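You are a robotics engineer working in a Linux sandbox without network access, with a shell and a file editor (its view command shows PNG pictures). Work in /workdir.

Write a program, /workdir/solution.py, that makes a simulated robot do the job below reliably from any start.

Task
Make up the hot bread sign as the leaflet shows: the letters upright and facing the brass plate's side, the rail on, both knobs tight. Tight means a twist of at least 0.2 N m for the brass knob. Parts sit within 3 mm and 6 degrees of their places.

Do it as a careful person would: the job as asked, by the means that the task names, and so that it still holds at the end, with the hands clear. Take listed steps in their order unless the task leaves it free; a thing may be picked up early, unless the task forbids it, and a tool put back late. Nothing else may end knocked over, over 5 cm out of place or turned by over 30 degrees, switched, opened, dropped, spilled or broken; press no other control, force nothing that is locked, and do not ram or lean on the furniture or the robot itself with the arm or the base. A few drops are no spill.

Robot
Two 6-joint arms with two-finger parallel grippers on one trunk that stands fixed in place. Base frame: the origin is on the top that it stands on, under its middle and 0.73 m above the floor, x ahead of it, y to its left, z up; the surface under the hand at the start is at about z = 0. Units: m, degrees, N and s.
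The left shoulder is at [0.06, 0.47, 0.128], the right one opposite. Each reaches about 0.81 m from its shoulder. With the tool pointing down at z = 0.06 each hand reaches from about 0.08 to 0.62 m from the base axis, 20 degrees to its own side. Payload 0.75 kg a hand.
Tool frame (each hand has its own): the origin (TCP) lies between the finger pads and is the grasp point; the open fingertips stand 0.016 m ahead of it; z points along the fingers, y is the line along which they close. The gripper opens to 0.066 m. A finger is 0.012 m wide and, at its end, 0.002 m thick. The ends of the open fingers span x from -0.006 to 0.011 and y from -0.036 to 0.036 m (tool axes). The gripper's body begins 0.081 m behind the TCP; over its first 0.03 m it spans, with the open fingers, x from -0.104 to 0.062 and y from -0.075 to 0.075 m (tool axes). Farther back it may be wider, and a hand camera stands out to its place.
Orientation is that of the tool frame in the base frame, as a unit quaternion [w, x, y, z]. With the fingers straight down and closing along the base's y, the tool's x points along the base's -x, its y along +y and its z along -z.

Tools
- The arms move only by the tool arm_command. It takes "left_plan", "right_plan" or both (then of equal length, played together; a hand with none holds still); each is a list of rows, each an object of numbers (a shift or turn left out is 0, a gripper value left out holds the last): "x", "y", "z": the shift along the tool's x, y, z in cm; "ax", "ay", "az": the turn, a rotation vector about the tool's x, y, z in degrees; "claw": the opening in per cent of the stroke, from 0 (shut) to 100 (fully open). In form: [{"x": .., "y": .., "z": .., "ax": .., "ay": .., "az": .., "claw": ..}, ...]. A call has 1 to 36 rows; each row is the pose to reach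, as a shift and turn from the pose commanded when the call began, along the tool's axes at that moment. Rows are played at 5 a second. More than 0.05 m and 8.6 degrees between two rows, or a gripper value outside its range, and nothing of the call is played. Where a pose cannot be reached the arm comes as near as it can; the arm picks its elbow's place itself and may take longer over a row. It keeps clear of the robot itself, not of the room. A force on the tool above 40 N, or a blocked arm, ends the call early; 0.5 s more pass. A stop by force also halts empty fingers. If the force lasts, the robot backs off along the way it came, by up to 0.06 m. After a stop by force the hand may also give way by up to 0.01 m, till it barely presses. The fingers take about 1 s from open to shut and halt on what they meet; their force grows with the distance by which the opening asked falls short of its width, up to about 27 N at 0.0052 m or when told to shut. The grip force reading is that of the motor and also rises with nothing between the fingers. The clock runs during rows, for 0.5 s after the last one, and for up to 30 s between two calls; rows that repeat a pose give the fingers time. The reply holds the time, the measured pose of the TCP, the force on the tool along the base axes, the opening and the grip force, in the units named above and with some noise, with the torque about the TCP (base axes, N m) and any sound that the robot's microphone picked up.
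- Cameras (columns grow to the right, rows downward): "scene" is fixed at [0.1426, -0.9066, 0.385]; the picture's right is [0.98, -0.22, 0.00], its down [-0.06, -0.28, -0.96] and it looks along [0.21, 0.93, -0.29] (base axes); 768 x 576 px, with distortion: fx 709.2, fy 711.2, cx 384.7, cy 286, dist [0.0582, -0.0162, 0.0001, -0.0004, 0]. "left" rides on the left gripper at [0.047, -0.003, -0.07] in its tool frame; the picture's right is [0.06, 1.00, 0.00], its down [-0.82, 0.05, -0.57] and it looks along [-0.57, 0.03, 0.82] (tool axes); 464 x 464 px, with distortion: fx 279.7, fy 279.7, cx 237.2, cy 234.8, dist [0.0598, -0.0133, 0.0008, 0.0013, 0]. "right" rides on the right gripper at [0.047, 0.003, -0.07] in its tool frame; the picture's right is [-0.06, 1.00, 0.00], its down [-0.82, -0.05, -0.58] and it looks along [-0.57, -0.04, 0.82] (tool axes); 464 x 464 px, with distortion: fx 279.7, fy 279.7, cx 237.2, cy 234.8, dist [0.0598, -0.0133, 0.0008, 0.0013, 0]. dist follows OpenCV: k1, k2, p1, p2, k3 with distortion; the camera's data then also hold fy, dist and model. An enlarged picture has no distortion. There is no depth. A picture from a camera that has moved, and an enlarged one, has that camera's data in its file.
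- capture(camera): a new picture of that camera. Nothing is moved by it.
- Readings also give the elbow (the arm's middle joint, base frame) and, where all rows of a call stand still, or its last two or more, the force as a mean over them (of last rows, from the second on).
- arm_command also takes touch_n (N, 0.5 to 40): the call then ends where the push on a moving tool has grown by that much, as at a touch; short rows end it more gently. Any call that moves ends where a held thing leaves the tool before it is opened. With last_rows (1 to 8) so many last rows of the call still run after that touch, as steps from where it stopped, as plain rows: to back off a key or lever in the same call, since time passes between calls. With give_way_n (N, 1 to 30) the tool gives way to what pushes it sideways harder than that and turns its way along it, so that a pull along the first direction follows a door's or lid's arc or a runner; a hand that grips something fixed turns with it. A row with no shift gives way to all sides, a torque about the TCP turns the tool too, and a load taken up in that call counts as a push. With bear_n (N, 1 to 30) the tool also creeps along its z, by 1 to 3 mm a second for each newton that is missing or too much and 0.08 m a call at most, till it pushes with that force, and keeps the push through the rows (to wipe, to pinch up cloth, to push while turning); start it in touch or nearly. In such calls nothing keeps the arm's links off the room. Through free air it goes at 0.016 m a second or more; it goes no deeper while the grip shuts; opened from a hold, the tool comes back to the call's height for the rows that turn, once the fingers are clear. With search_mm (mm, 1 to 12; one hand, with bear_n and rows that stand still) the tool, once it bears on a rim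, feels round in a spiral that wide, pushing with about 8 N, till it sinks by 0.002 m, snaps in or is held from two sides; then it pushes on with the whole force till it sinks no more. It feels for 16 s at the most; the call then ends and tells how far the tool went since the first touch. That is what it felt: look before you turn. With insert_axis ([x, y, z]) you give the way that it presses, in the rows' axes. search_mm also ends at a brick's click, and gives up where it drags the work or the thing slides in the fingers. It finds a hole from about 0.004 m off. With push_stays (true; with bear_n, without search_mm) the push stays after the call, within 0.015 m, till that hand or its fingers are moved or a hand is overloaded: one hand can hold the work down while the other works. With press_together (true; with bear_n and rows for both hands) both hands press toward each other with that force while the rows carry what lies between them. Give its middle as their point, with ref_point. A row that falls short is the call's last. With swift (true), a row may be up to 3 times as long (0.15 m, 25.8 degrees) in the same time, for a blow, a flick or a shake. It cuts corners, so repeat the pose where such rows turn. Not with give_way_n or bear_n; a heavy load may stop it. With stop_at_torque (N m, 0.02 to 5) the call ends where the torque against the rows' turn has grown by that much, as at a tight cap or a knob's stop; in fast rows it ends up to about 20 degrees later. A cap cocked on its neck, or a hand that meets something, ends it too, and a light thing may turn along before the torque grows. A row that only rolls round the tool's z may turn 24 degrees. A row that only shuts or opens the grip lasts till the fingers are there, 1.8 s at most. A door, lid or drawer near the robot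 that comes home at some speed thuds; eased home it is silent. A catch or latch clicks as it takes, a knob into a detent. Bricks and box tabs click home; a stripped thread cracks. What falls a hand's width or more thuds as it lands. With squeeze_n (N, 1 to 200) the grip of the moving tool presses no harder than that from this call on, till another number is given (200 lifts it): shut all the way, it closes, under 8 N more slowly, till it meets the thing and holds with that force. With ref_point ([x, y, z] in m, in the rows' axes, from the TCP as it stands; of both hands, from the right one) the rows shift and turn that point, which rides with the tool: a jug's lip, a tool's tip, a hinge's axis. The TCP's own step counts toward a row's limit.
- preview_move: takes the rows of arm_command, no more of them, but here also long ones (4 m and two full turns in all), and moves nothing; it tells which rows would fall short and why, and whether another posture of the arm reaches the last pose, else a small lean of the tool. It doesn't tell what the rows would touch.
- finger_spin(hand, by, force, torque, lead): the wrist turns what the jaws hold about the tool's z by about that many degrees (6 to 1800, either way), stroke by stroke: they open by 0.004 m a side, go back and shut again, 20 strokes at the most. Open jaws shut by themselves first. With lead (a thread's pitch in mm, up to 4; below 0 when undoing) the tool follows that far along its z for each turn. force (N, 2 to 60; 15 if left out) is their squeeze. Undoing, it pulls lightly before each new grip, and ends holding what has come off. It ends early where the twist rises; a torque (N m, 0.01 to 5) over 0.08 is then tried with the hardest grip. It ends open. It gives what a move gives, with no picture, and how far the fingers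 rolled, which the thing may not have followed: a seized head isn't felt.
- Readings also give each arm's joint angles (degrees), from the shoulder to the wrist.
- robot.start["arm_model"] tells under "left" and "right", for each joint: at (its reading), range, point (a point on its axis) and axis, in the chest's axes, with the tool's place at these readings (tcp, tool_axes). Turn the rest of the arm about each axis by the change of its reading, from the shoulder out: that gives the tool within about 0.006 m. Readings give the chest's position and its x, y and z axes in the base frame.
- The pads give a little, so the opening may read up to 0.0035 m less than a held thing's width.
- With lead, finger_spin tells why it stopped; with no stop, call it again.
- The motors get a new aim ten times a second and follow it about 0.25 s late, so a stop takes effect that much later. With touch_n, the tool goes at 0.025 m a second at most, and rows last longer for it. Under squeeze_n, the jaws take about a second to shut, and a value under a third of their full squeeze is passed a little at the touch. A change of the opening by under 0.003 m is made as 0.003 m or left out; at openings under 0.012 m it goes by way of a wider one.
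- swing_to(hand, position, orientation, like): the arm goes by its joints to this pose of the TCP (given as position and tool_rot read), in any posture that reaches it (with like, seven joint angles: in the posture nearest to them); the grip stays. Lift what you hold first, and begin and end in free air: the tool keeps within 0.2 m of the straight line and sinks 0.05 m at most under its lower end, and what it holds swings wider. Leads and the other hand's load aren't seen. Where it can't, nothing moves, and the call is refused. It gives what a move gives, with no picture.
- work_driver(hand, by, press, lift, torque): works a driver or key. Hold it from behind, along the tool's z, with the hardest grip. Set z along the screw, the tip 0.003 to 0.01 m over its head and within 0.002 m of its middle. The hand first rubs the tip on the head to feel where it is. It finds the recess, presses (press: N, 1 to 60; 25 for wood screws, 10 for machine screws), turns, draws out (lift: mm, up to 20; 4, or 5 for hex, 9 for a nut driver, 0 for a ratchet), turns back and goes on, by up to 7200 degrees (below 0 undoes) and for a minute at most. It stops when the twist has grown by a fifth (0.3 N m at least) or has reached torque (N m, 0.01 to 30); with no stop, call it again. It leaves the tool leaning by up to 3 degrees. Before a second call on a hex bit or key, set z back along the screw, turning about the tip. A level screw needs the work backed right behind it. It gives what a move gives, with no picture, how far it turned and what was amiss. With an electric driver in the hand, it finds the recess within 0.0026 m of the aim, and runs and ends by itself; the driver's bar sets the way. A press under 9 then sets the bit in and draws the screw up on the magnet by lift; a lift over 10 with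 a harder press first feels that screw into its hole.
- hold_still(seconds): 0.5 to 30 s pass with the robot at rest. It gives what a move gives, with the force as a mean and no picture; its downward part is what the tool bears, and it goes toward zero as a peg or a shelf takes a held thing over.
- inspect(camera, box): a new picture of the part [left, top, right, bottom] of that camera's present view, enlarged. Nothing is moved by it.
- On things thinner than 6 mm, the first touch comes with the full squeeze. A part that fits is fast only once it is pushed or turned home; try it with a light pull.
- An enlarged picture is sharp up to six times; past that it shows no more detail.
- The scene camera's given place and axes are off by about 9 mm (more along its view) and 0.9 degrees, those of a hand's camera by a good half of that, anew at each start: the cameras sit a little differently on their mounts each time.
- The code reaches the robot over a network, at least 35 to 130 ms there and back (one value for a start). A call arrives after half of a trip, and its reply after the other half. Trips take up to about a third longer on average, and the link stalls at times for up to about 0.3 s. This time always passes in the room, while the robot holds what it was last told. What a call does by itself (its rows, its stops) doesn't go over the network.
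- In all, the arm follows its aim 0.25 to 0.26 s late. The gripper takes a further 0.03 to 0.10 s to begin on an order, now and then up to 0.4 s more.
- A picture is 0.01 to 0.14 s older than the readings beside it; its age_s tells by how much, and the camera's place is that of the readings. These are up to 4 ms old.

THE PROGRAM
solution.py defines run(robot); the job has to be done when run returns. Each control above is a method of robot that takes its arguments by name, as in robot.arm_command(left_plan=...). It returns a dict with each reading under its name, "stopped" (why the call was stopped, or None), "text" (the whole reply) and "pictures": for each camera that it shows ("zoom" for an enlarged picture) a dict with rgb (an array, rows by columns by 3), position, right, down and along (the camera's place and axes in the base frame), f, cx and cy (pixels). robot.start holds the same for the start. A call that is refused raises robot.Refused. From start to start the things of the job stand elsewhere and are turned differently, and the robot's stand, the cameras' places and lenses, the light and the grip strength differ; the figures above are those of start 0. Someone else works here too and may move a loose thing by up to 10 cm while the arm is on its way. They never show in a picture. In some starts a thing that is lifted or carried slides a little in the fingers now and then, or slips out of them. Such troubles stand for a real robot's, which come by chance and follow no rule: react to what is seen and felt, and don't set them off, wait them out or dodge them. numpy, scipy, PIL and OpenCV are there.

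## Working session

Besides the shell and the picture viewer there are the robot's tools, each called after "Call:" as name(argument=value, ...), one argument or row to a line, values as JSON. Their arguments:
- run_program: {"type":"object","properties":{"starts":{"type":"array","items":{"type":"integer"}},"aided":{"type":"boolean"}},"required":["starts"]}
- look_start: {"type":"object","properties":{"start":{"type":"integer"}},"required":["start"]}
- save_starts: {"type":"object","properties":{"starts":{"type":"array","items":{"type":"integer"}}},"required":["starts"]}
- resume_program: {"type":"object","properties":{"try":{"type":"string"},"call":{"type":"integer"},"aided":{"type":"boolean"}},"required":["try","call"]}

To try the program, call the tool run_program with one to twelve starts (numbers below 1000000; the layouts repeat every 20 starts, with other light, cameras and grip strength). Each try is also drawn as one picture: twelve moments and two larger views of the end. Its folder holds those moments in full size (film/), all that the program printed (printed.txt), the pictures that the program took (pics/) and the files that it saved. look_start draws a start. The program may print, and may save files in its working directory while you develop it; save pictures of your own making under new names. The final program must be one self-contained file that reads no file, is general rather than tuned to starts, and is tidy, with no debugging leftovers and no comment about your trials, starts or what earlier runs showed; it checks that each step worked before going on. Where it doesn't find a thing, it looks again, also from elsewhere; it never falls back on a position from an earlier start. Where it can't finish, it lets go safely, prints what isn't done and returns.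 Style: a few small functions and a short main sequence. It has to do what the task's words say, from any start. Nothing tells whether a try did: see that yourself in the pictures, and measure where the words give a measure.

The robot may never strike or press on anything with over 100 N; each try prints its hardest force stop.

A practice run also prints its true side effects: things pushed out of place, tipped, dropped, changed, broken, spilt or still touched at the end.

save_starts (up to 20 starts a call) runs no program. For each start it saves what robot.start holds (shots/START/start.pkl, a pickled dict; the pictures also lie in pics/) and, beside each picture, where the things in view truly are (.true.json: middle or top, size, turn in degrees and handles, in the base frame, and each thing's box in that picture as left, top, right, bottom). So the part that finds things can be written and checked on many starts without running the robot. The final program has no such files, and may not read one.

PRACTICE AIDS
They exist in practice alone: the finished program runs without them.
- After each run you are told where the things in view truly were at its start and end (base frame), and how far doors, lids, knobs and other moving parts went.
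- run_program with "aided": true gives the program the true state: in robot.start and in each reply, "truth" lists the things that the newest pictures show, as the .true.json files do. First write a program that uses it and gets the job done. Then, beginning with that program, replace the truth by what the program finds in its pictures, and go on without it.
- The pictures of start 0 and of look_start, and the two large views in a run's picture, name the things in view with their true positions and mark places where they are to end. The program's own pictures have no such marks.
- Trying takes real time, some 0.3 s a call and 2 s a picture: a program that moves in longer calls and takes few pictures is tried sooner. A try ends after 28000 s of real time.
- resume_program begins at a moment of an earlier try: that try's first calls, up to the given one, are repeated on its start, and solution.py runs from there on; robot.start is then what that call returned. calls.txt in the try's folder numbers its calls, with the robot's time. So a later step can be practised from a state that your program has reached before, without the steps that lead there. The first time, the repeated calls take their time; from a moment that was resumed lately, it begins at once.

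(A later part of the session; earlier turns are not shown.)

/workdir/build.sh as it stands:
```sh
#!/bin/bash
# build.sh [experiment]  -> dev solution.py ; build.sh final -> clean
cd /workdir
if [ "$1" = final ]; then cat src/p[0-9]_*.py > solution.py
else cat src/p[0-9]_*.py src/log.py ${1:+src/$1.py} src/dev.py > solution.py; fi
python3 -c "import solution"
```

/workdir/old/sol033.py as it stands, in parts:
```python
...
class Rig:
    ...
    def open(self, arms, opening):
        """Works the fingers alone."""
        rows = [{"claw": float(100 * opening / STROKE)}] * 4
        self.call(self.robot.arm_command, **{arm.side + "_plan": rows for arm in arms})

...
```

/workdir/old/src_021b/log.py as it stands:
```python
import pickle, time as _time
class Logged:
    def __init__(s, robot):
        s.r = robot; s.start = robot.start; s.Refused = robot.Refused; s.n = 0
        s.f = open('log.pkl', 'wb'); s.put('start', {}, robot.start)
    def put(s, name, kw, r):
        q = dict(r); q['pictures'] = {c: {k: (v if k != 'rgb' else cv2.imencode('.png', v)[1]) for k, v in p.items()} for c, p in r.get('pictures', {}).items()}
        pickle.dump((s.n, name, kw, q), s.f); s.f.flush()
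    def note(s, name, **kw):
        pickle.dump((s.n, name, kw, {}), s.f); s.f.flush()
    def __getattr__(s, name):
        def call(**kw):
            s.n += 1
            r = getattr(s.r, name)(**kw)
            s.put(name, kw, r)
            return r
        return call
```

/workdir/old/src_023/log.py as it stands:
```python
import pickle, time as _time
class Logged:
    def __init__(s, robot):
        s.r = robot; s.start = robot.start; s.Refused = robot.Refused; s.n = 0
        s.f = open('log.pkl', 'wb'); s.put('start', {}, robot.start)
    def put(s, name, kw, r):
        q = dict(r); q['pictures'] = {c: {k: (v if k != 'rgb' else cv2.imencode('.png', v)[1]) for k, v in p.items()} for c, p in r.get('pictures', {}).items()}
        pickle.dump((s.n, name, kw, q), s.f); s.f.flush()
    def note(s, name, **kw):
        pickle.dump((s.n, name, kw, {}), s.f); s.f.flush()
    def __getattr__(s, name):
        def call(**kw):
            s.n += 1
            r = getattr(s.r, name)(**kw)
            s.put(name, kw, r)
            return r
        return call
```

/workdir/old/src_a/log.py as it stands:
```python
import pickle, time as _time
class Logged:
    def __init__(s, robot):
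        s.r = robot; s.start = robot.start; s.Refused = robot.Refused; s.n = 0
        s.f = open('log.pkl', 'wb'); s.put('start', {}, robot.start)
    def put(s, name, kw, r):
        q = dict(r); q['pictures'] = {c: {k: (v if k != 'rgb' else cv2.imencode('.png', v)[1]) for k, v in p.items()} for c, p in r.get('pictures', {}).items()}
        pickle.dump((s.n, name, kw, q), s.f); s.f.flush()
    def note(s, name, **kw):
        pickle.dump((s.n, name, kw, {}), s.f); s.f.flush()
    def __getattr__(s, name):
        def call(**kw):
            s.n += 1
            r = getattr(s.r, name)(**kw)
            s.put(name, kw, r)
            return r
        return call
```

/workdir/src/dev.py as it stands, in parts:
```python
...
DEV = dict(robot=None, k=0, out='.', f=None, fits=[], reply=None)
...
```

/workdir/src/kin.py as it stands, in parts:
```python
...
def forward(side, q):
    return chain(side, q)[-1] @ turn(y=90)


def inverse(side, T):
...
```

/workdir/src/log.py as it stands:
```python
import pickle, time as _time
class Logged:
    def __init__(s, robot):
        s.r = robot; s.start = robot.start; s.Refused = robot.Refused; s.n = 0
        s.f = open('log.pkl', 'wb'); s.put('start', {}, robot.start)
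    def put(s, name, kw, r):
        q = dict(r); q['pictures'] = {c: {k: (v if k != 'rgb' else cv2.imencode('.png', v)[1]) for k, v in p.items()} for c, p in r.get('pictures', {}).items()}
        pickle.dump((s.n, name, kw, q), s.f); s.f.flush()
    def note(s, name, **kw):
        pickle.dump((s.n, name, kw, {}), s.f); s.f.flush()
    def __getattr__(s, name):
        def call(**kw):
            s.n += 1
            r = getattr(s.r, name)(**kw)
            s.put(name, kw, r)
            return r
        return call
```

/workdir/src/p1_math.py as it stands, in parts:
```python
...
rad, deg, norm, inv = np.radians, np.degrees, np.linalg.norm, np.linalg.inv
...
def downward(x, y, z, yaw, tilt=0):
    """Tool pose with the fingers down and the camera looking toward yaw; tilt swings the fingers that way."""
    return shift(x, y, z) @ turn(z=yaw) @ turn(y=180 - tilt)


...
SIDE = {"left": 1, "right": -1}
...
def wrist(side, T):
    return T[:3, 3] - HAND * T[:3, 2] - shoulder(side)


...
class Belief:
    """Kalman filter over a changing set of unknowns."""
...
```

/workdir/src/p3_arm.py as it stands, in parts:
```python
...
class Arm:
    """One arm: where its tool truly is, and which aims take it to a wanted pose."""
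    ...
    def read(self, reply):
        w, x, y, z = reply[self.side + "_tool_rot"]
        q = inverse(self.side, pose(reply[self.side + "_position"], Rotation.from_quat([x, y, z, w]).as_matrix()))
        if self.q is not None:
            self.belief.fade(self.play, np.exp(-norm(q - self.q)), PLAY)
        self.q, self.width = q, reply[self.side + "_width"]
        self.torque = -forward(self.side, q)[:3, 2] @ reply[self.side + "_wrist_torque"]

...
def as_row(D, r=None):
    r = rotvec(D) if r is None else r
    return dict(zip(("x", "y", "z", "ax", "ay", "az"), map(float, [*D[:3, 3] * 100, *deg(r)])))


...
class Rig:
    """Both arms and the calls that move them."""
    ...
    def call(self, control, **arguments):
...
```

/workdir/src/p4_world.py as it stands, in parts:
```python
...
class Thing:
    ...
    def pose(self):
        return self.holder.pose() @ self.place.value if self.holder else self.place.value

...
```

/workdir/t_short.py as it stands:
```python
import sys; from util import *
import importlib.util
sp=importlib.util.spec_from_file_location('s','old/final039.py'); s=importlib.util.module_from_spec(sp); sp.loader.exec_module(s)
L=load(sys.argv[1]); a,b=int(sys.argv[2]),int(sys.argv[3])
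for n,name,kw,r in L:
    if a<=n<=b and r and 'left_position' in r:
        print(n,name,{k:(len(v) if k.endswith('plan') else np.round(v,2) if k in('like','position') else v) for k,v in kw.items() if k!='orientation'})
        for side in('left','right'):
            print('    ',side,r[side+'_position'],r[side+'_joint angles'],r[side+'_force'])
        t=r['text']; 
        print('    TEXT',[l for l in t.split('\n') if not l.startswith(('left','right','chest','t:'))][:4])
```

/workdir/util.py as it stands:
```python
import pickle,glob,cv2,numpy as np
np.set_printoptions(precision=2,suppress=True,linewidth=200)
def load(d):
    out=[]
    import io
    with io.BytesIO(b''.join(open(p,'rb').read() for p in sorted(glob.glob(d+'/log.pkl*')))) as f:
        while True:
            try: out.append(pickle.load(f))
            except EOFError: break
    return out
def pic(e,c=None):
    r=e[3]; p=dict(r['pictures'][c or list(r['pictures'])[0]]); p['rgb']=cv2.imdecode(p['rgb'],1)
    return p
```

```bash
cd /workdir && export OMP_NUM_THREADS=1 OPENBLAS_NUM_THREADS=1 && for d in 029_start152 030_start152 033_start152 034_start152 035_start152 045_start152 036_start192 041_start232 028_start132 018_start112; do echo == $d; python3 t_short.py runs/$d 0 7 2>&1| grep -v -e TEXT -e ' right \[' | grep -A1 -e start -e left_plan -e "'left'" | grep -v '^--' | cut -c1-220; done
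```

```text
== 029_start152
0 start {}
     left [0.3532, 0.0291, 0.2175] [56.4, 50.5, 0.0, 10.7, 0.1, 119.6, 56.3] [-0.4, -1.2, 0.3]
1 swing_to {'hand': 'left', 'position': array([0.35, 0.03, 0.23]), 'like': array([ 56.35,  48.45,   0.  ,  14.85,   0.07, 117.43,  56.27])}
     left [0.3535, 0.0291, 0.2175] [56.4, 50.4, 0.0, 10.8, 0.0, 119.6, 56.3] [0.7, 1.0, -2.7]
5 arm_command {'left_plan': 2}
     left [0.3492, 0.0351, 0.23] [56.4, 53.4, 0.0, 1.9, 0.0, 125.0, 56.3] [10.7, -16.1, 15.3]
6 swing_to {'hand': 'left', 'position': array([0.35, 0.04, 0.25]), 'like': array([ 56.39,  44.27,   0.  ,  20.38,  -0.03, 115.61,  56.37])}
     left [0.3489, 0.036, 0.2302] [56.4, 53.4, 0.0, 1.9, 0.0, 125.2, 56.3] [6.4, -9.2, 6.2]
7 arm_command {'left_plan': 4}
     left [0.3492, 0.0352, 0.227] [56.4, 53.4, 0.0, 2.5, -0.1, 124.8, 56.3] [-7.4, 10.1, -12.3]
== 030_start152
== 033_start152
0 start {}
     left [0.3532, 0.0291, 0.2175] [56.4, 50.5, 0.0, 10.7, 0.1, 119.6, 56.3] [-0.4, -1.2, 0.3]
1 swing_to {'hand': 'left', 'position': array([0.32, 0.07, 0.21]), 'like': array([56.35, 25.71,  0.  , 60.82,  0.06, 94.2 , 56.24])}
     left [0.3467, 0.0394, 0.2244] [56.4, 54.1, 0.0, 1.9, 0.0, 126.6, 56.3] [11.6, -16.6, 14.6]
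5 arm_command {'left_plan': 2}
     left [0.3466, 0.0393, 0.2245] [56.4, 54.0, 0.0, 1.9, 0.0, 126.6, 56.3] [8.5, -10.7, 4.7]
6 swing_to {'hand': 'left', 'position': array([0.34, 0.04, 0.25]), 'like': array([ 56.39,  42.99,   0.  ,  24.16,  -0.1 , 115.27,  56.35])}
     left [0.3465, 0.0393, 0.2245] [56.4, 54.0, 0.0, 1.9, 0.0, 126.6, 56.3] [4.8, -7.2, -2.2]
7 arm_command {'left_plan': 4}
     left [0.3466, 0.0394, 0.2245] [56.4, 54.0, 0.0, 1.9, 0.0, 126.6, 56.3] [7.3, -10.6, 4.5]
== 034_start152
0 start {}
     left [0.3532, 0.0291, 0.2175] [56.4, 50.5, 0.0, 10.7, 0.1, 119.6, 56.3] [-0.4, -1.2, 0.3]
1 swing_to {'hand': 'left', 'position': array([0.32, 0.07, 0.21]), 'like': array([56.35, 25.71,  0.  , 60.82,  0.06, 94.2 , 56.24])}
     left [0.3467, 0.0394, 0.2244] [56.4, 54.1, 0.0, 1.9, 0.0, 126.6, 56.3] [11.6, -16.6, 14.6]
5 arm_command {'left_plan': 2}
     left [0.3466, 0.0393, 0.2245] [56.4, 54.0, 0.0, 1.9, 0.0, 126.6, 56.3] [8.5, -10.7, 4.7]
6 swing_to {'hand': 'left', 'position': array([0.34, 0.04, 0.25]), 'like': array([ 56.39,  42.99,   0.  ,  24.16,  -0.1 , 115.27,  56.35])}
     left [0.3465, 0.0393, 0.2245] [56.4, 54.0, 0.0, 1.9, 0.0, 126.6, 56.3] [4.8, -7.2, -2.2]
7 arm_command {'left_plan': 4}
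     left [0.3466, 0.0394, 0.2245] [56.4, 54.0, 0.0, 1.9, 0.0, 126.6, 56.3] [7.3, -10.6, 4.5]
== 035_start152
0 start {}
     left [0.3532, 0.0291, 0.2175] [56.4, 50.5, 0.0, 10.7, 0.1, 119.6, 56.3] [-0.4, -1.2, 0.3]
1 swing_to {'hand': 'left', 'position': array([0.32, 0.07, 0.21]), 'like': array([56.35, 25.71,  0.  , 60.82,  0.06, 94.2 , 56.24])}
     left [0.3467, 0.0394, 0.2244] [56.4, 54.1, 0.0, 1.9, 0.0, 126.6, 56.3] [11.6, -16.6, 14.6]
5 arm_command {'left_plan': 2}
     left [0.3466, 0.0393, 0.2245] [56.4, 54.0, 0.0, 1.9, 0.0, 126.6, 56.3] [8.5, -10.7, 4.7]
6 swing_to {'hand': 'left', 'position': array([0.34, 0.04, 0.25]), 'like': array([ 56.39,  42.99,   0.  ,  24.16,  -0.1 , 115.27,  56.35])}
     left [0.3465, 0.0393, 0.2245] [56.4, 54.0, 0.0, 1.9, 0.0, 126.6, 56.3] [4.8, -7.2, -2.3]
7 arm_command {'left_plan': 4}
     left [0.3467, 0.0388, 0.2234] [56.4, 54.1, 0.0, 2.1, 0.0, 126.5, 56.3] [-9.2, 13.0, -13.1]
== 045_start152
0 start {}
     left [0.3532, 0.0291, 0.2175] [56.4, 50.5, 0.0, 10.7, 0.1, 119.6, 56.3] [-0.4, -1.2, 0.3]
1 swing_to {'hand': 'left', 'position': array([0.32, 0.07, 0.21]), 'like': array([56.35, 25.71,  0.  , 60.82,  0.06, 94.2 , 56.24])}
     left [0.3467, 0.0394, 0.2244] [56.4, 54.1, 0.0, 1.9, 0.0, 126.6, 56.3] [11.6, -16.6, 14.6]
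5 arm_command {'left_plan': 2}
     left [0.3466, 0.0393, 0.2245] [56.4, 54.0, 0.0, 1.9, 0.0, 126.6, 56.3] [8.5, -10.7, 4.7]
6 swing_to {'hand': 'left', 'position': array([0.34, 0.04, 0.25]), 'like': array([ 56.39,  42.99,   0.  ,  24.16,  -0.1 , 115.27,  56.35])}
     left [0.3465, 0.0393, 0.2245] [56.4, 54.0, 0.0, 1.9, 0.0, 126.6, 56.3] [4.8, -7.2, -2.2]
7 arm_command {'left_plan': 4}
     left [0.3466, 0.0394, 0.2245] [56.4, 54.0, 0.0, 1.9, 0.0, 126.6, 56.3] [7.3, -10.6, 4.5]
== 036_start192
0 start {}
     left [0.3529, 0.0313, 0.2177] [56.2, 46.5, 0.0, 18.7, 0.1, 115.8, 56.1] [-0.2, -0.7, 0.2]
1 swing_to {'hand': 'left', 'position': array([0.32, 0.07, 0.21]), 'like': array([56.26, 25.64,  0.  , 60.82,  0.03, 94.52, 56.15])}
     left [0.3262, 0.0708, 0.1939] [56.3, 25.5, 0.0, 60.6, 0.1, 94.7, 56.3] [13.4, -21.4, 7.3]
5 arm_command {'left_plan': 8}
     left [0.1319, 0.107, 0.3416] [83.6, 2.9, 0.0, 64.8, -9.3, 107.3, 60.4] [1.4, -4.3, -4.7]
6 swing_to {'hand': 'left', 'position': array([0.13, 0.11, 0.35]), 'like': array([ 83.57,   2.88,   0.  ,  64.87,  -9.29, 107.22,  60.42])}
     left [0.1319, 0.1077, 0.343] [83.6, 2.7, 0.0, 64.8, -9.3, 107.3, 60.6] [-1.2, 3.5, -4.4]
== 041_start232
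== 028_start132
0 start {}
     left [0.3955, 0.4705, 0.2041] [-0.2, -3.9, 0.0, 99.2, 0.1, 85.4, -0.2] [0.3, 0.5, -0.4]
1 swing_to {'hand': 'left', 'position': array([0.4 , 0.47, 0.21]), 'like': array([-0.15, -3.94,  0.  , 99.22,  0.11, 85.3 , -0.16])}
     left [0.3954, 0.4705, 0.2041] [-0.2, -3.9, 0.0, 99.2, 0.1, 85.4, -0.1] [-6.3, 0.0, -6.7]
5 arm_command {'left_plan': 21}
     left [0.1322, 0.1053, 0.3379] [83.6, 3.3, 0.0, 65.0, -9.3, 107.2, 60.5] [-1.4, 15.5, -13.6]
6 swing_to {'hand': 'left', 'position': array([0.13, 0.11, 0.35]), 'like': array([ 83.59,   3.38,   0.  ,  64.97,  -9.36, 107.22,  60.58])}
     left [0.1315, 0.1056, 0.3382] [83.7, 3.4, 0.0, 64.9, -9.4, 107.3, 60.5] [-2.0, 9.7, -11.3]
== 018_start112
0 start {}
     left [0.2888, 0.0231, 0.218] [62.8, 33.1, 0.0, 43.1, 0.1, 104.6, 62.8] [-0.3, 1.2, -0.1]
1 swing_to {'hand': 'left', 'position': array([0.29, 0.02, 0.23]), 'like': array([ 62.87,  33.12,   0.  ,  43.2 ,   0.04, 104.6 ,  62.88])}
     left [0.2892, 0.0237, 0.2181] [62.8, 33.1, 0.0, 43.1, 0.0, 104.8, 62.8] [-0.7, 1.2, -1.8]
4 arm_command {'left_plan': 8}
     left [0.133, 0.1059, 0.3421] [83.5, 3.2, 0.0, 64.4, -9.4, 107.4, 60.4] [2.2, -15.9, 10.9]
6 arm_command {'left_plan': 23}
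     left [0.2607, 0.4896, 0.3002] [-5.3, -28.0, 0.0, 102.7, -0.2, 105.2, -5.5] [9.3, 0.8, 6.9]
```

```bash
cd /workdir && export OMP_NUM_THREADS=1 OPENBLAS_NUM_THREADS=1 && cat t_starts.py; ls shots; python3 - <<'E'
import pickle,glob
for d in sorted(glob.glob('shots/*/start.pkl'),key=lambda p:int(p.split('/')[1])):
    s=pickle.load(open(d,'rb')); print(d.split('/')[1], s['left_position'], s['left_joint angles'], s['right_position'], s['right_joint angles'])
print(s['arm_model']['left'])
E
```

```text
import util, glob, pickle, numpy as np
seen={}
for d in sorted(glob.glob('runs/*_start*')):
    s=d.split('start')[1]
    try: e=pickle.load(open(d+'/log.pkl','rb'))
    except Exception: continue
    if e[3].get('t',0)>0: continue
    seen[s]=e[3]
for d in glob.glob('shots/*/start.pkl'):
    seen[d.split('/')[1]]=pickle.load(open(d,'rb'))
P=np.array([r[s+'_position']+r[s+'_joint angles'] for r in seen.values() for s in ('left','right')]); P[:,1]=abs(P[:,1])
np.set_printoptions(precision=3, suppress=True, linewidth=200)
print(len(seen)); print(P.min(0)); print(P.max(0)); print(P[np.argsort(P[:,6])[:10]])
0
1
10
11
12
13
14
15
16
17
18
19
2
3
4
5
6
7
8
9
0 [0.3974, 0.6072, 0.2105] [-22.1, 2.4, 0.0, 90.5, -0.1, 89.3, -22.0] [0.3308, -0.3661, 0.311] [20.9, -10.9, 0.0, 86.0, 0.1, 105.5, 20.9]
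1 [0.3703, 0.6602, 0.209] [-31.4, 2.4, 0.0, 90.8, -0.1, 88.9, -31.4] [0.3054, -0.18, 0.2767] [49.8, 5.4, 0.0, 73.9, -0.1, 101.4, 49.8]
2 [0.3489, 0.0633, 0.2194] [54.6, 32.1, 0.0, 44.8, 0.0, 104.0, 54.6] [0.3318, -0.255, 0.2567] [38.4, -1.9, 0.0, 86.8, -0.1, 95.7, 38.2]
3 [0.3682, 0.1983, 0.2204] [41.4, 10.6, 0.0, 77.8, 0.0, 92.3, 41.3] [0.3365, -0.1101, 0.2194] [52.5, 19.7, 0.0, 64.7, 0.0, 96.2, 52.3]
4 [0.3514, 0.0472, 0.22] [55.4, 37.6, 0.0, 34.9, 0.0, 108.4, 55.4] [0.339, -0.293, 0.2694] [32.5, -4.6, 0.0, 87.5, 0.0, 97.8, 32.3]
5 [0.3518, 0.0407, 0.2184] [55.8, 40.2, 0.0, 30.5, 0.1, 110.2, 55.7] [0.2868, -0.2074, 0.2827] [49.1, -1.0, 0.0, 80.8, 0.2, 101.0, 49.0]
6 [0.29, 0.0153, 0.2188] [63.2, 35.8, 0.0, 38.3, 0.0, 106.7, 63.1] [0.3088, -0.3497, 0.3134] [25.8, -13.3, 0.0, 88.0, 0.0, 105.9, 25.7]
7 [0.3369, 0.1111, 0.2206] [52.4, 19.8, 0.0, 64.5, 0.0, 96.5, 52.3] [0.3139, -0.1659, 0.2213] [50.2, 7.5, 0.0, 81.9, -0.1, 91.3, 50.0]
8 [0.3627, 0.21, 0.2204] [40.7, 8.1, 0.0, 81.2, 0.0, 91.4, 40.6] [0.3195, -0.1527, 0.2204] [50.6, 10.3, 0.0, 78.2, 0.1, 92.2, 50.6]
9 [0.3954, 0.6124, 0.2064] [-23.0, 2.5, 0.0, 91.1, -0.1, 88.6, -22.9] [0.3109, -0.2802, 0.2638] [37.1, -7.8, 0.0, 92.0, 0.0, 96.4, 37.1]
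10 [0.3724, 0.657, 0.2059] [-30.8, 2.3, 0.0, 91.4, -0.1, 88.2, -30.8] [0.3262, -0.2623, 0.2608] [38.0, -3.5, 0.0, 87.8, 0.0, 96.3, 37.9]
11 [0.3643, 0.2071, 0.2206] [40.9, 8.7, 0.0, 80.3, 0.0, 91.6, 40.8] [0.3387, -0.1037, 0.2187] [52.7, 21.4, 0.0, 62.4, 0.0, 97.1, 52.6]
12 [0.2897, 0.007, 0.2181] [63.6, 39.1, 0.0, 32.5, 0.1, 109.3, 63.5] [0.2738, -0.2253, 0.3104] [48.9, -4.2, 0.0, 79.0, -0.1, 105.9, 48.7]
13 [0.2861, 0.0497, 0.2686] [61.7, 29.8, 0.0, 38.8, 0.0, 112.3, 61.6] [0.3479, -0.3631, 0.2577] [20.4, -9.3, 0.0, 94.7, -0.1, 95.2, 20.3]
14 [0.3962, 0.6103, 0.2048] [-22.6, 2.3, 0.0, 91.7, 0.0, 87.9, -22.6] [0.3496, -0.3907, 0.3016] [15.4, -9.3, 0.0, 86.2, -0.1, 103.8, 15.2]
15 [0.3989, 0.6034, 0.2034] [-21.4, 2.5, 0.0, 91.7, -0.1, 88.0, -21.4] [0.343, -0.4062, 0.2652] [12.6, -12.4, 0.0, 96.5, 0.1, 96.6, 12.5]
16 [0.346, 0.0775, 0.2401] [53.9, 29.5, 0.0, 45.0, 0.0, 106.4, 53.8] [0.4028, -0.3103, 0.2452] [25.0, 4.1, 0.0, 81.6, -0.1, 94.9, 24.8]
17 [0.2897, 0.0184, 0.2189] [63.0, 34.7, 0.0, 40.2, 0.1, 105.9, 62.9] [0.4316, -0.316, 0.221] [22.4, 8.6, 0.0, 80.5, 0.1, 91.4, 22.3]
18 [0.3467, 0.0747, 0.2186] [54.1, 28.9, 0.0, 50.3, 0.0, 101.8, 53.8] [0.36, -0.3062, 0.2645] [28.7, -2.5, 0.0, 86.0, -0.1, 97.3, 28.6]
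19 [0.2902, 0.0149, 0.2185] [63.2, 36.1, 0.0, 38.0, 0.0, 106.9, 63.1] [0.3041, -0.2881, 0.3324] [36.7, -6.8, 0.0, 77.5, -0.1, 109.9, 36.7]
{'at': [63.17, 36.06, 0.0, 37.96, 0.02, 106.92, 63.07], 'range': [[-175.0, 175.0], [-104.0, 70.0], [0.0, 0.0], [2.0, 178.0], [-175.0, 175.0], [-105.0, 126.0], [-175.0, 175.0]], 'point': [[0.06, 0.47, -0.048], [0.06, 0.47, 0.0], [0.06, 0.47, 0.0], [0.1614, 0.2695, 0.2075], [0.2482, 0.0979, 0.2626], [0.2916, 0.0121, 0.2901], [0.2908, 0.0136, 0.1854]], 'axis': [[0.0, 0.0, -1.0], [0.8923, 0.4514, 0.0], [0.0, 0.0, 0.0], [0.8923, 0.4514, 0.0], [-0.4339, 0.8578, -0.2753], [0.8924, 0.4513, -0.0003], [0.0077, -0.0146, 0.9999]], 'slides': [False, False, False, False, False, False, False], 'tcp': [0.2902, 0.015, 0.0904], 'tool_axes': [[-1.0, 0.001, 0.0069], [0.0011, 0.9999, 0.0145], [-0.0069, 0.0146, -0.9999]]}
```

```bash
cd /workdir && cat > src/e21.py <<'E'


def run(robot):
    belief = Belief()
    rig = Rig.__new__(Rig); rig.robot = robot; rig.arms = [Arm(side, belief) for side in SIDE]
    rig.call(lambda: robot.start)
    arm = rig.arms[0]
    def show(tag):
        r = DEV['reply']; print(tag, r['left_position'], r['left_joint angles'], r['left_force'], r['stopped'])
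    def swing(q):
        T = forward(arm.side, q)
        x, y, z, w = Rotation.from_matrix(T[:3, :3]).as_quat().tolist()
        a, s = deg(q).tolist(), -SIDE[arm.side]
        try:
            rig.call(robot.swing_to, hand=arm.side, position=T[:3, 3].tolist(), orientation=[w, x, y, z], like=[s * a[0], a[1], 0, a[2] + 90, s * a[3], a[4], s * a[5]])
        except Trouble as t: print(t)
    T = forward(arm.side, arm.q)
    out = T[:3, :3].T @ wrist(arm.side, T); out /= norm(out)
    rig.call(robot.arm_command, left_plan=[as_row(pose(0.01 * out))]); show('out')
    swing(inverse(arm.side, T, 0.55)); show('in')
E
./build.sh e21
```

```text
(no output)
```

Call:
run_program(
  starts=[152,192],
  aided=true,
)

```text
start 152: the program ran to its end; ended at 3 s after 2 calls; force stops 0; side effects: none; picture: runs/047_start152/film.png
truly, at the start (base frame, m): sign base middle [0.276, -0.008, 0.048], turned -89.0 degrees; letter e tile middle [0.204, 0.417, 0.035], turned -74.0 degrees; letter q tile middle [0.217, 0.373, 0.035], turned -74.0 degrees; letter t tile middle [0.262, 0.434, 0.055], turned -74.0 degrees; letter n tile middle [0.274, 0.39, 0.055], turned -74.0 degrees; letter u tile middle [0.21, -0.319, 0.035], turned -88.0 degrees; letter p tile middle [0.212, -0.365, 0.035], turned -88.0 degrees; letter o tile middle [0.27, -0.317, 0.055], turned -88.0 degrees; letter e tile middle [0.272, -0.362, 0.055], turned -88.0 degrees; accented letter a tile middle [0.274, -0.408, 0.055], turned -88.0 degrees; sign rail middle [0.172, -0.028, 0.008], turned 89.0 degrees; brass knob middle [0.357, 0.268, 0.013], turned -25.0 degrees; brass knob middle [0.495, -0.268, 0.013], turned -13.0 degrees; rail rest middle [0.38, 0.02, 0.009], turned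 -90.0 degrees; leaflet middle [0.532, 0.034, 0.133], turned -91.0 degrees; letter block middle [0.243, -0.364, 0.018], turned -88.0 degrees
truly, at the end (base frame, m): sign base middle [0.276, -0.008, 0.048], turned -89.0 degrees; letter e tile middle [0.204, 0.417, 0.035], turned -74.0 degrees; letter q tile middle [0.217, 0.373, 0.035], turned -74.0 degrees; letter t tile middle [0.262, 0.434, 0.055], turned -74.0 degrees; letter n tile middle [0.274, 0.39, 0.055], turned -74.0 degrees; letter u tile middle [0.21, -0.319, 0.035], turned -88.0 degrees; letter p tile middle [0.212, -0.365, 0.035], turned -88.0 degrees; letter o tile middle [0.27, -0.317, 0.055], turned -88.0 degrees; letter e tile middle [0.272, -0.362, 0.055], turned -88.0 degrees; accented letter a tile middle [0.274, -0.408, 0.055], turned -88.0 degrees; sign rail middle [0.172, -0.028, 0.008], turned 89.0 degrees; brass knob middle [0.357, 0.268, 0.013], turned -25.0 degrees; brass knob middle [0.495, -0.268, 0.013], turned -13.0 degrees; rail rest middle [0.38, 0.02, 0.009], turned -90.0 degrees; leaflet middle [0.532, 0.034, 0.133], turned -91.0 degrees; letter block middle [0.243, -0.364, 0.018], turned -88.0 degrees
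out [0.3535, 0.0291, 0.2175] [56.4, 50.5, 0.0, 10.8, 0.0, 119.6, 56.3] [0.1, 1.6, -0.6] None
in [0.3502, 0.0335, 0.2135] [56.4, 55.2, 0.0, 1.9, 0.1, 125.2, 56.3] [10.6, -17.4, 14.2] None

start 192: the program ran to its end; ended at 2 s after 2 calls; force stops 0; side effects: none; picture: runs/047_start192/film.png
truly, at the start (base frame, m): sign base middle [0.276, -0.008, 0.048], turned -89.0 degrees; letter e tile middle [0.204, 0.417, 0.035], turned -74.0 degrees; letter q tile middle [0.217, 0.373, 0.035], turned -74.0 degrees; letter t tile middle [0.262, 0.434, 0.055], turned -74.0 degrees; letter n tile middle [0.274, 0.389, 0.055], turned -74.0 degrees; letter u tile middle [0.21, -0.319, 0.035], turned -88.0 degrees; letter p tile middle [0.212, -0.365, 0.035], turned -88.0 degrees; letter o tile middle [0.27, -0.317, 0.055], turned -88.0 degrees; letter e tile middle [0.272, -0.363, 0.055], turned -88.0 degrees; accented letter a tile middle [0.274, -0.409, 0.055], turned -88.0 degrees; sign rail middle [0.172, -0.028, 0.008], turned 88.0 degrees; brass knob middle [0.357, 0.268, 0.013], turned -25.0 degrees; brass knob middle [0.495, -0.268, 0.013], turned -13.0 degrees; rail rest middle [0.38, 0.02, 0.009], turned -90.0 degrees; leaflet middle [0.532, 0.033, 0.133], turned -91.0 degrees; letter block middle [0.243, -0.364, 0.018], turned -88.0 degrees
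truly, at the end (base frame, m): sign base middle [0.276, -0.008, 0.048], turned -89.0 degrees; letter e tile middle [0.204, 0.417, 0.035], turned -74.0 degrees; letter q tile middle [0.217, 0.373, 0.035], turned -74.0 degrees; letter t tile middle [0.262, 0.434, 0.055], turned -74.0 degrees; letter n tile middle [0.274, 0.389, 0.055], turned -74.0 degrees; letter u tile middle [0.21, -0.319, 0.035], turned -88.0 degrees; letter p tile middle [0.212, -0.365, 0.035], turned -88.0 degrees; letter o tile middle [0.27, -0.317, 0.055], turned -88.0 degrees; letter e tile middle [0.272, -0.363, 0.055], turned -88.0 degrees; accented letter a tile middle [0.274, -0.409, 0.055], turned -88.0 degrees; sign rail middle [0.172, -0.028, 0.008], turned 88.0 degrees; brass knob middle [0.357, 0.268, 0.013], turned -25.0 degrees; brass knob middle [0.495, -0.268, 0.013], turned -13.0 degrees; rail rest middle [0.38, 0.02, 0.009], turned -90.0 degrees; leaflet middle [0.532, 0.033, 0.133], turned -91.0 degrees; letter f tile middle [0.287, 0.345, 0.055], turned -74.0 degrees
out [0.3532, 0.0315, 0.2219] [56.2, 46.5, 0.0, 17.8, 0.1, 116.1, 56.1] [-10.0, 13.2, -6.3] None
in [0.3272, 0.0698, 0.1715] [56.3, 27.8, 0.0, 61.2, 0.1, 94.3, 56.3] [13.3, -20.2, 6.5] None
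```

```bash
cd /workdir && python3 - <<'E'
s=open('src/e21.py').read()
s=s[:s.index("    out = ")]+"    swing(inverse(arm.side, downward(260, 490, 300, 0))); show('park')\n"
open('src/e21.py','w').write(s)
E
./build.sh e21
```

```text
(no output)
```

Call:
run_program(
  starts=[152],
  aided=true,
)

```text
start 152: the program ran to its end; ended at 3 s after 1 calls; force stops 0; side effects: none; picture: runs/048_start152/film.png
truly, at the start (base frame, m): sign base middle [0.276, -0.008, 0.048], turned -89.0 degrees; letter e tile middle [0.204, 0.417, 0.035], turned -74.0 degrees; letter q tile middle [0.217, 0.373, 0.035], turned -74.0 degrees; letter t tile middle [0.262, 0.434, 0.055], turned -74.0 degrees; letter n tile middle [0.274, 0.39, 0.055], turned -74.0 degrees; letter u tile middle [0.21, -0.319, 0.035], turned -88.0 degrees; letter p tile middle [0.212, -0.365, 0.035], turned -88.0 degrees; letter o tile middle [0.27, -0.317, 0.055], turned -88.0 degrees; letter e tile middle [0.272, -0.362, 0.055], turned -88.0 degrees; accented letter a tile middle [0.274, -0.408, 0.055], turned -88.0 degrees; sign rail middle [0.172, -0.028, 0.008], turned 89.0 degrees; brass knob middle [0.357, 0.268, 0.013], turned -25.0 degrees; brass knob middle [0.495, -0.268, 0.013], turned -13.0 degrees; rail rest middle [0.38, 0.02, 0.009], turned -90.0 degrees; leaflet middle [0.532, 0.034, 0.133], turned -91.0 degrees; letter block middle [0.243, -0.364, 0.018], turned -88.0 degrees
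truly, at the end (base frame, m): sign base middle [0.276, -0.008, 0.048], turned -89.0 degrees; letter e tile middle [0.204, 0.417, 0.035], turned -74.0 degrees; letter q tile middle [0.217, 0.373, 0.035], turned -74.0 degrees; letter t tile middle [0.262, 0.434, 0.055], turned -74.0 degrees; letter n tile middle [0.274, 0.39, 0.055], turned -74.0 degrees; letter u tile middle [0.21, -0.319, 0.035], turned -88.0 degrees; letter o tile middle [0.27, -0.317, 0.055], turned -88.0 degrees; letter e tile middle [0.272, -0.362, 0.055], turned -88.0 degrees; accented letter a tile middle [0.274, -0.408, 0.055], turned -88.0 degrees; sign rail middle [0.172, -0.028, 0.008], turned 89.0 degrees; brass knob middle [0.357, 0.268, 0.013], turned -25.0 degrees; brass knob middle [0.495, -0.268, 0.013], turned -13.0 degrees; letter block middle [0.243, -0.364, 0.018], turned -88.0 degrees; letter f tile middle [0.287, 0.345, 0.055], turned -74.0 degrees; letter block middle [0.246, 0.381, 0.018], turned -74.0 degrees; letter a tile middle [0.229, 0.329, 0.035], turned -74.0 degrees
park [0.2628, 0.4902, 0.2972] [-5.7, -26.8, 0.0, 102.5, 0.1, 105.7, -5.7] [10.0, -0.5, 9.7] None
```

```bash
cd /workdir && grep -n -e TROUBLE -e ROUTE -e MEET -e PLUCK -e 'recognise knob [23]' runs/046_start304/dev.txt | tail -70 | cut -c1-250
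```

```text
22:68 recognise knob 2 True 0.82/98 0.84/88 [497.4 -83.1 -0. ] [-0. -0. -2.3]
24:71 recognise knob 2 True 0.79/100 0.81/88 [540.3 -295.9 -0. ] [-0. -0. -0.4]
58:108 ROUTE tile P from [273.1 -377.6 6. ] [0. -0. -57.8] stops 0 to [186.5 -176.1 16.1] [-0. 0. 72.9] {'right': '[-1.3 0. 50.5] [180. 0. 180.]'} 0.0
87:140 ROUTE tile Ã from [349. -384.3 26. ] [0. -0. -57.8] stops 0 to [196.9 -141.6 16.1] [-0. 0. 72.8] {'right': '[-1.3 0. 50.5] [180. 0. 180.]'} 0.0
114:168 ROUTE tile O from [300. -306.4 26. ] [0. -0. -57.8] stops 0 to [207.6 -107.2 16.1] [-0. 0. 72.8] {'right': '[-1.3 0. 50.5] [180. 0. 180.]'} 0.0
139:195 ROUTE tile Q from [300.1 329.3 6. ] [0. -0. -70.6] stops 0 to [224.9 -51.9 16.1] [-0. 0. 72.8] {'left': '[-4.9 0. 51.5] [180. 12. -0.]'} 0.0
168:228 ROUTE tile U from [249.3 -338.3 5.9] [0. -0. -57.8] stops 0 to [235.4 -17.5 16.1] [-0. 0. 72.8] {'right': '[-1.3 0. 50.5] [180. 0. 180.]'} 0.0
191:259 ROUTE tile E from [284.9 372.6 6. ] [0. -0. -70.6] stops 0 to [246.3 16.7 16.1] [0. 0. 72.8] {'left': '[1.3 -0. 50.5] [180. 0. -0.]'} 0.0
218:294 ROUTE tile N from [356.9 349. 26. ] [0. -0. -70.6] stops 0 to [256.8 50.9 16.1] [0. 0. 72.8] {'left': '[1.3 -0. 50.5] [180. 0. -0.]'} 0.0
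243:323 ROUTE tile T from [341.8 392.2 26. ] [0. 0. -70.6] stops 0 to [267.3 85.6 16. ] [0. 0. 72.8] {'left': '[1.3 -0. 50.5] [180. 0. -0.]'} 0.0
266:353 ROUTE tile E from [324.6 -345.2 26. ] [0. -0. -57.8] stops 1 to [150. 0. 0.] [0. 0. 90.] {'right': '[-1.3 0. 50.5] [180. 0. 180.]'} 1.1
286:378 ROUTE tile E from [149.4 0.2 0.1] [0.7 -0.3 90.3] stops 0 to [279.5 119.9 16. ] [0. 0. 72.1] {'left': '[1.3 -0. 50.5] [180. 0. -0.]'} 0.0
303:412 ROUTE rail from [420.1 24.7 18. ] [-0. 0. 91.2] stops 0 to [232.3 -27.9 70. ] [0. 0. 72.7] {'left': '[152. -0. 18.5] [180. 0. -0.]', 'right': '[-152. 0. 18.5] [180. 0. 180.]'} 0.0
324:449 ROUTE knob from [540.4 -295.6 -0. ] [-0. -0. -0.4] stops 0 to [175.4 -210.9 91.1] [-0. -0. -107.2] {'right': '[-0. -3. 18.] [180. 0. 90.]'} 0.2
329:462 TROUBLE the arm fell short: stopped in row 5 (right hand): the held thing left the tool; the commanded pose is now the measured one
334:477 recognise knob 2 True 0.75/103 0.85/102 [362.6 -308.6 0.7] [49.8 -15.9 88.7]
338:489 recognise knob 3 True 0.82/102 0.83/98 0.87/84 [362.2 -309.4 6.4] [51.5 10.2 67.1]
339:489 ROUTE knob from [362.2 -309.4 6.4] [51.5 10.2 67.1] stops 0 to [175.9 -211.1 91. ] [-0. 0. -107.1] {'right': '[0. 3. 18.] [-180. 0. -90.]'} 0.2
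341:491 TROUBLE the arm fell short: None
343:496 TROUBLE the arm fell short: None
347:505 recognise knob 2 True 0.81/109 0.79/101 [373.9 -321.9 15. ] [124.7 -1.1 -178. ]
351:517 recognise knob 3 True 0.83/99 0.85/98 0.84/97 [362.5 -309.2 5.8] [48.2 20.6 55.4]
352:517 ROUTE knob from [362.5 -309.2 5.8] [48.2 20.6 55.4] stops 0 to [176.1 -211.4 91. ] [-0. -0. -137.1] {'right': '[-1.5 2.6 18. ] [180. 0. -60.]'} 0.2
354:520 TROUBLE the arm fell short: None
356:525 TROUBLE the arm fell short: None
361:544 recognise knob 2 True 0.95/62 0.88/88 [380.8 -312.1 -2.6] [-10.6 -35.6 7.5]
365:556 recognise knob 3 True 0.78/97 0.85/96 0.82/97 [362.4 -309.5 9.2] [33.2 42.7 26.3]
366:556 ROUTE knob from [362.4 -309.5 9.2] [33.2 42.7 26.3] stops 0 to [176. -212. 91.] [0. 0. -167.] {'right': '[-2.6 1.5 18. ] [180. 0. -30.]'} 0.2
368:559 TROUBLE the arm fell short: None
370:564 TROUBLE the arm fell short: None
374:573 recognise knob 2 True 0.79/103 0.74/105 [364.9 -310.5 20.5] [142. 2.1 85.9]
378:585 recognise knob 3 True 0.66/74 0.56/89 0.61/93 [374.6 -311.4 -1.8] [8.3 -4.8 -21.6]
379:585 ROUTE knob from [374.6 -311.4 -1.8] [8.3 -4.8 -21.6] stops 0 to [176.2 -212. 91. ] [-0. 0. 72.9] {'right': '[1.5 2.6 18. ] [-180. 0. -120.]'} 0.2
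421:644 TROUBLE the knob is no longer where it was
434:677 recognise knob 2 True 0.88/117 0.74/108 [499.7 -141.2 12.8] [105.6 -8.6 120.5]
437:685 recognise knob 2 True 0.87/99 0.78/124 [520.7 -136.5 14.3] [89.8 -0. -96.9]
438:685 PLUCK knob [520.7 -136.5 14.3] [89.8 -0. -96.9] {'right': '[508. -134.6 24.1] [180. 20. -120.]'}
456:722 recognise knob 3 True 0.73/121 0.80/104 0.82/115 [148.8 45.3 13.7] [90.7 -10. -96.7]
457:722 MEET knob [148.8 45.3 13.7] [90.7 -10. -96.7] {'left': ('[-0. 11. 17.7] [90. 90. 0.]', array([-60., 5., -0., -28., 48., 42.])), 'right': ('[3.7 0. 25. ] [180. 0. 180.]', array([58., 2., 5., 30., 48., 45.]))} [250. 0. 235.] [45. 0. 0.] 0.1
476:761 ROUTE knob from [150.7 -0.6 -0. ] [-0. 0. -30.2] stops 0 to [176.5 -212.4 91.1] [-0. -0. 12.9] {'right': '[2.6 1.5 18. ] [-180. 0. -150.]'} 0.2
479:767 TROUBLE the knob is no longer where it was
484:792 recognise knob 2 True 0.86/88 1.00/88 [138.7 66.9 -5. ] [6.4 -0.9 -0.3]
488:808 recognise knob 3 True 0.89/86 0.90/92 0.93/88 [139.9 66. 0.7] [-1.3 -5.2 0.7]
489:808 ROUTE knob from [139.9 66. 0.7] [-1.3 -5.2 0.7] stops 0 to [176.1 -212.9 91. ] [-0. 0. 103.] {'right': '[3. 0. 18.] [180. 0. 180.]'} 0.2
537:1018 ROUTE knob from [499. -83.8 -0. ] [-0. -0. -1.6] stops 1 to [150. 0. 0.] [0. 0. 0.] {'right': '[-2.6 -1.5 20.3] [-180. 25. -150.]'} 15.8
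539:1022 TROUBLE the knob is no longer where it was
543:1036 recognise knob 2 True 1.00/62 1.00/62 [504.7 -61.4 -3.5] [17.8 -22.3 -6.1]
547:1052 recognise knob 3 True 0.92/92 0.93/93 0.94/91 [495.5 -66.5 -0.3] [-2.2 3.7 -3.3]
548:1052 ROUTE knob from [495.5 -66.5 -0.3] [-2.2 3.7 -3.3] stops 1 to [150. 0. 0.] [0. 0. -30.] {'right': '[-1.5 -2.6 20.3] [-180. 25. -120.]'} 15.3
563:1073 ROUTE knob from [150.8 1. 0. ] [0. -0. -29.7] stops 0 to [287.2 148.4 90.9] [0. 0. -137.4] {'left': '[3. 0. 18.] [180. 0. 180.]'} 0.2
```

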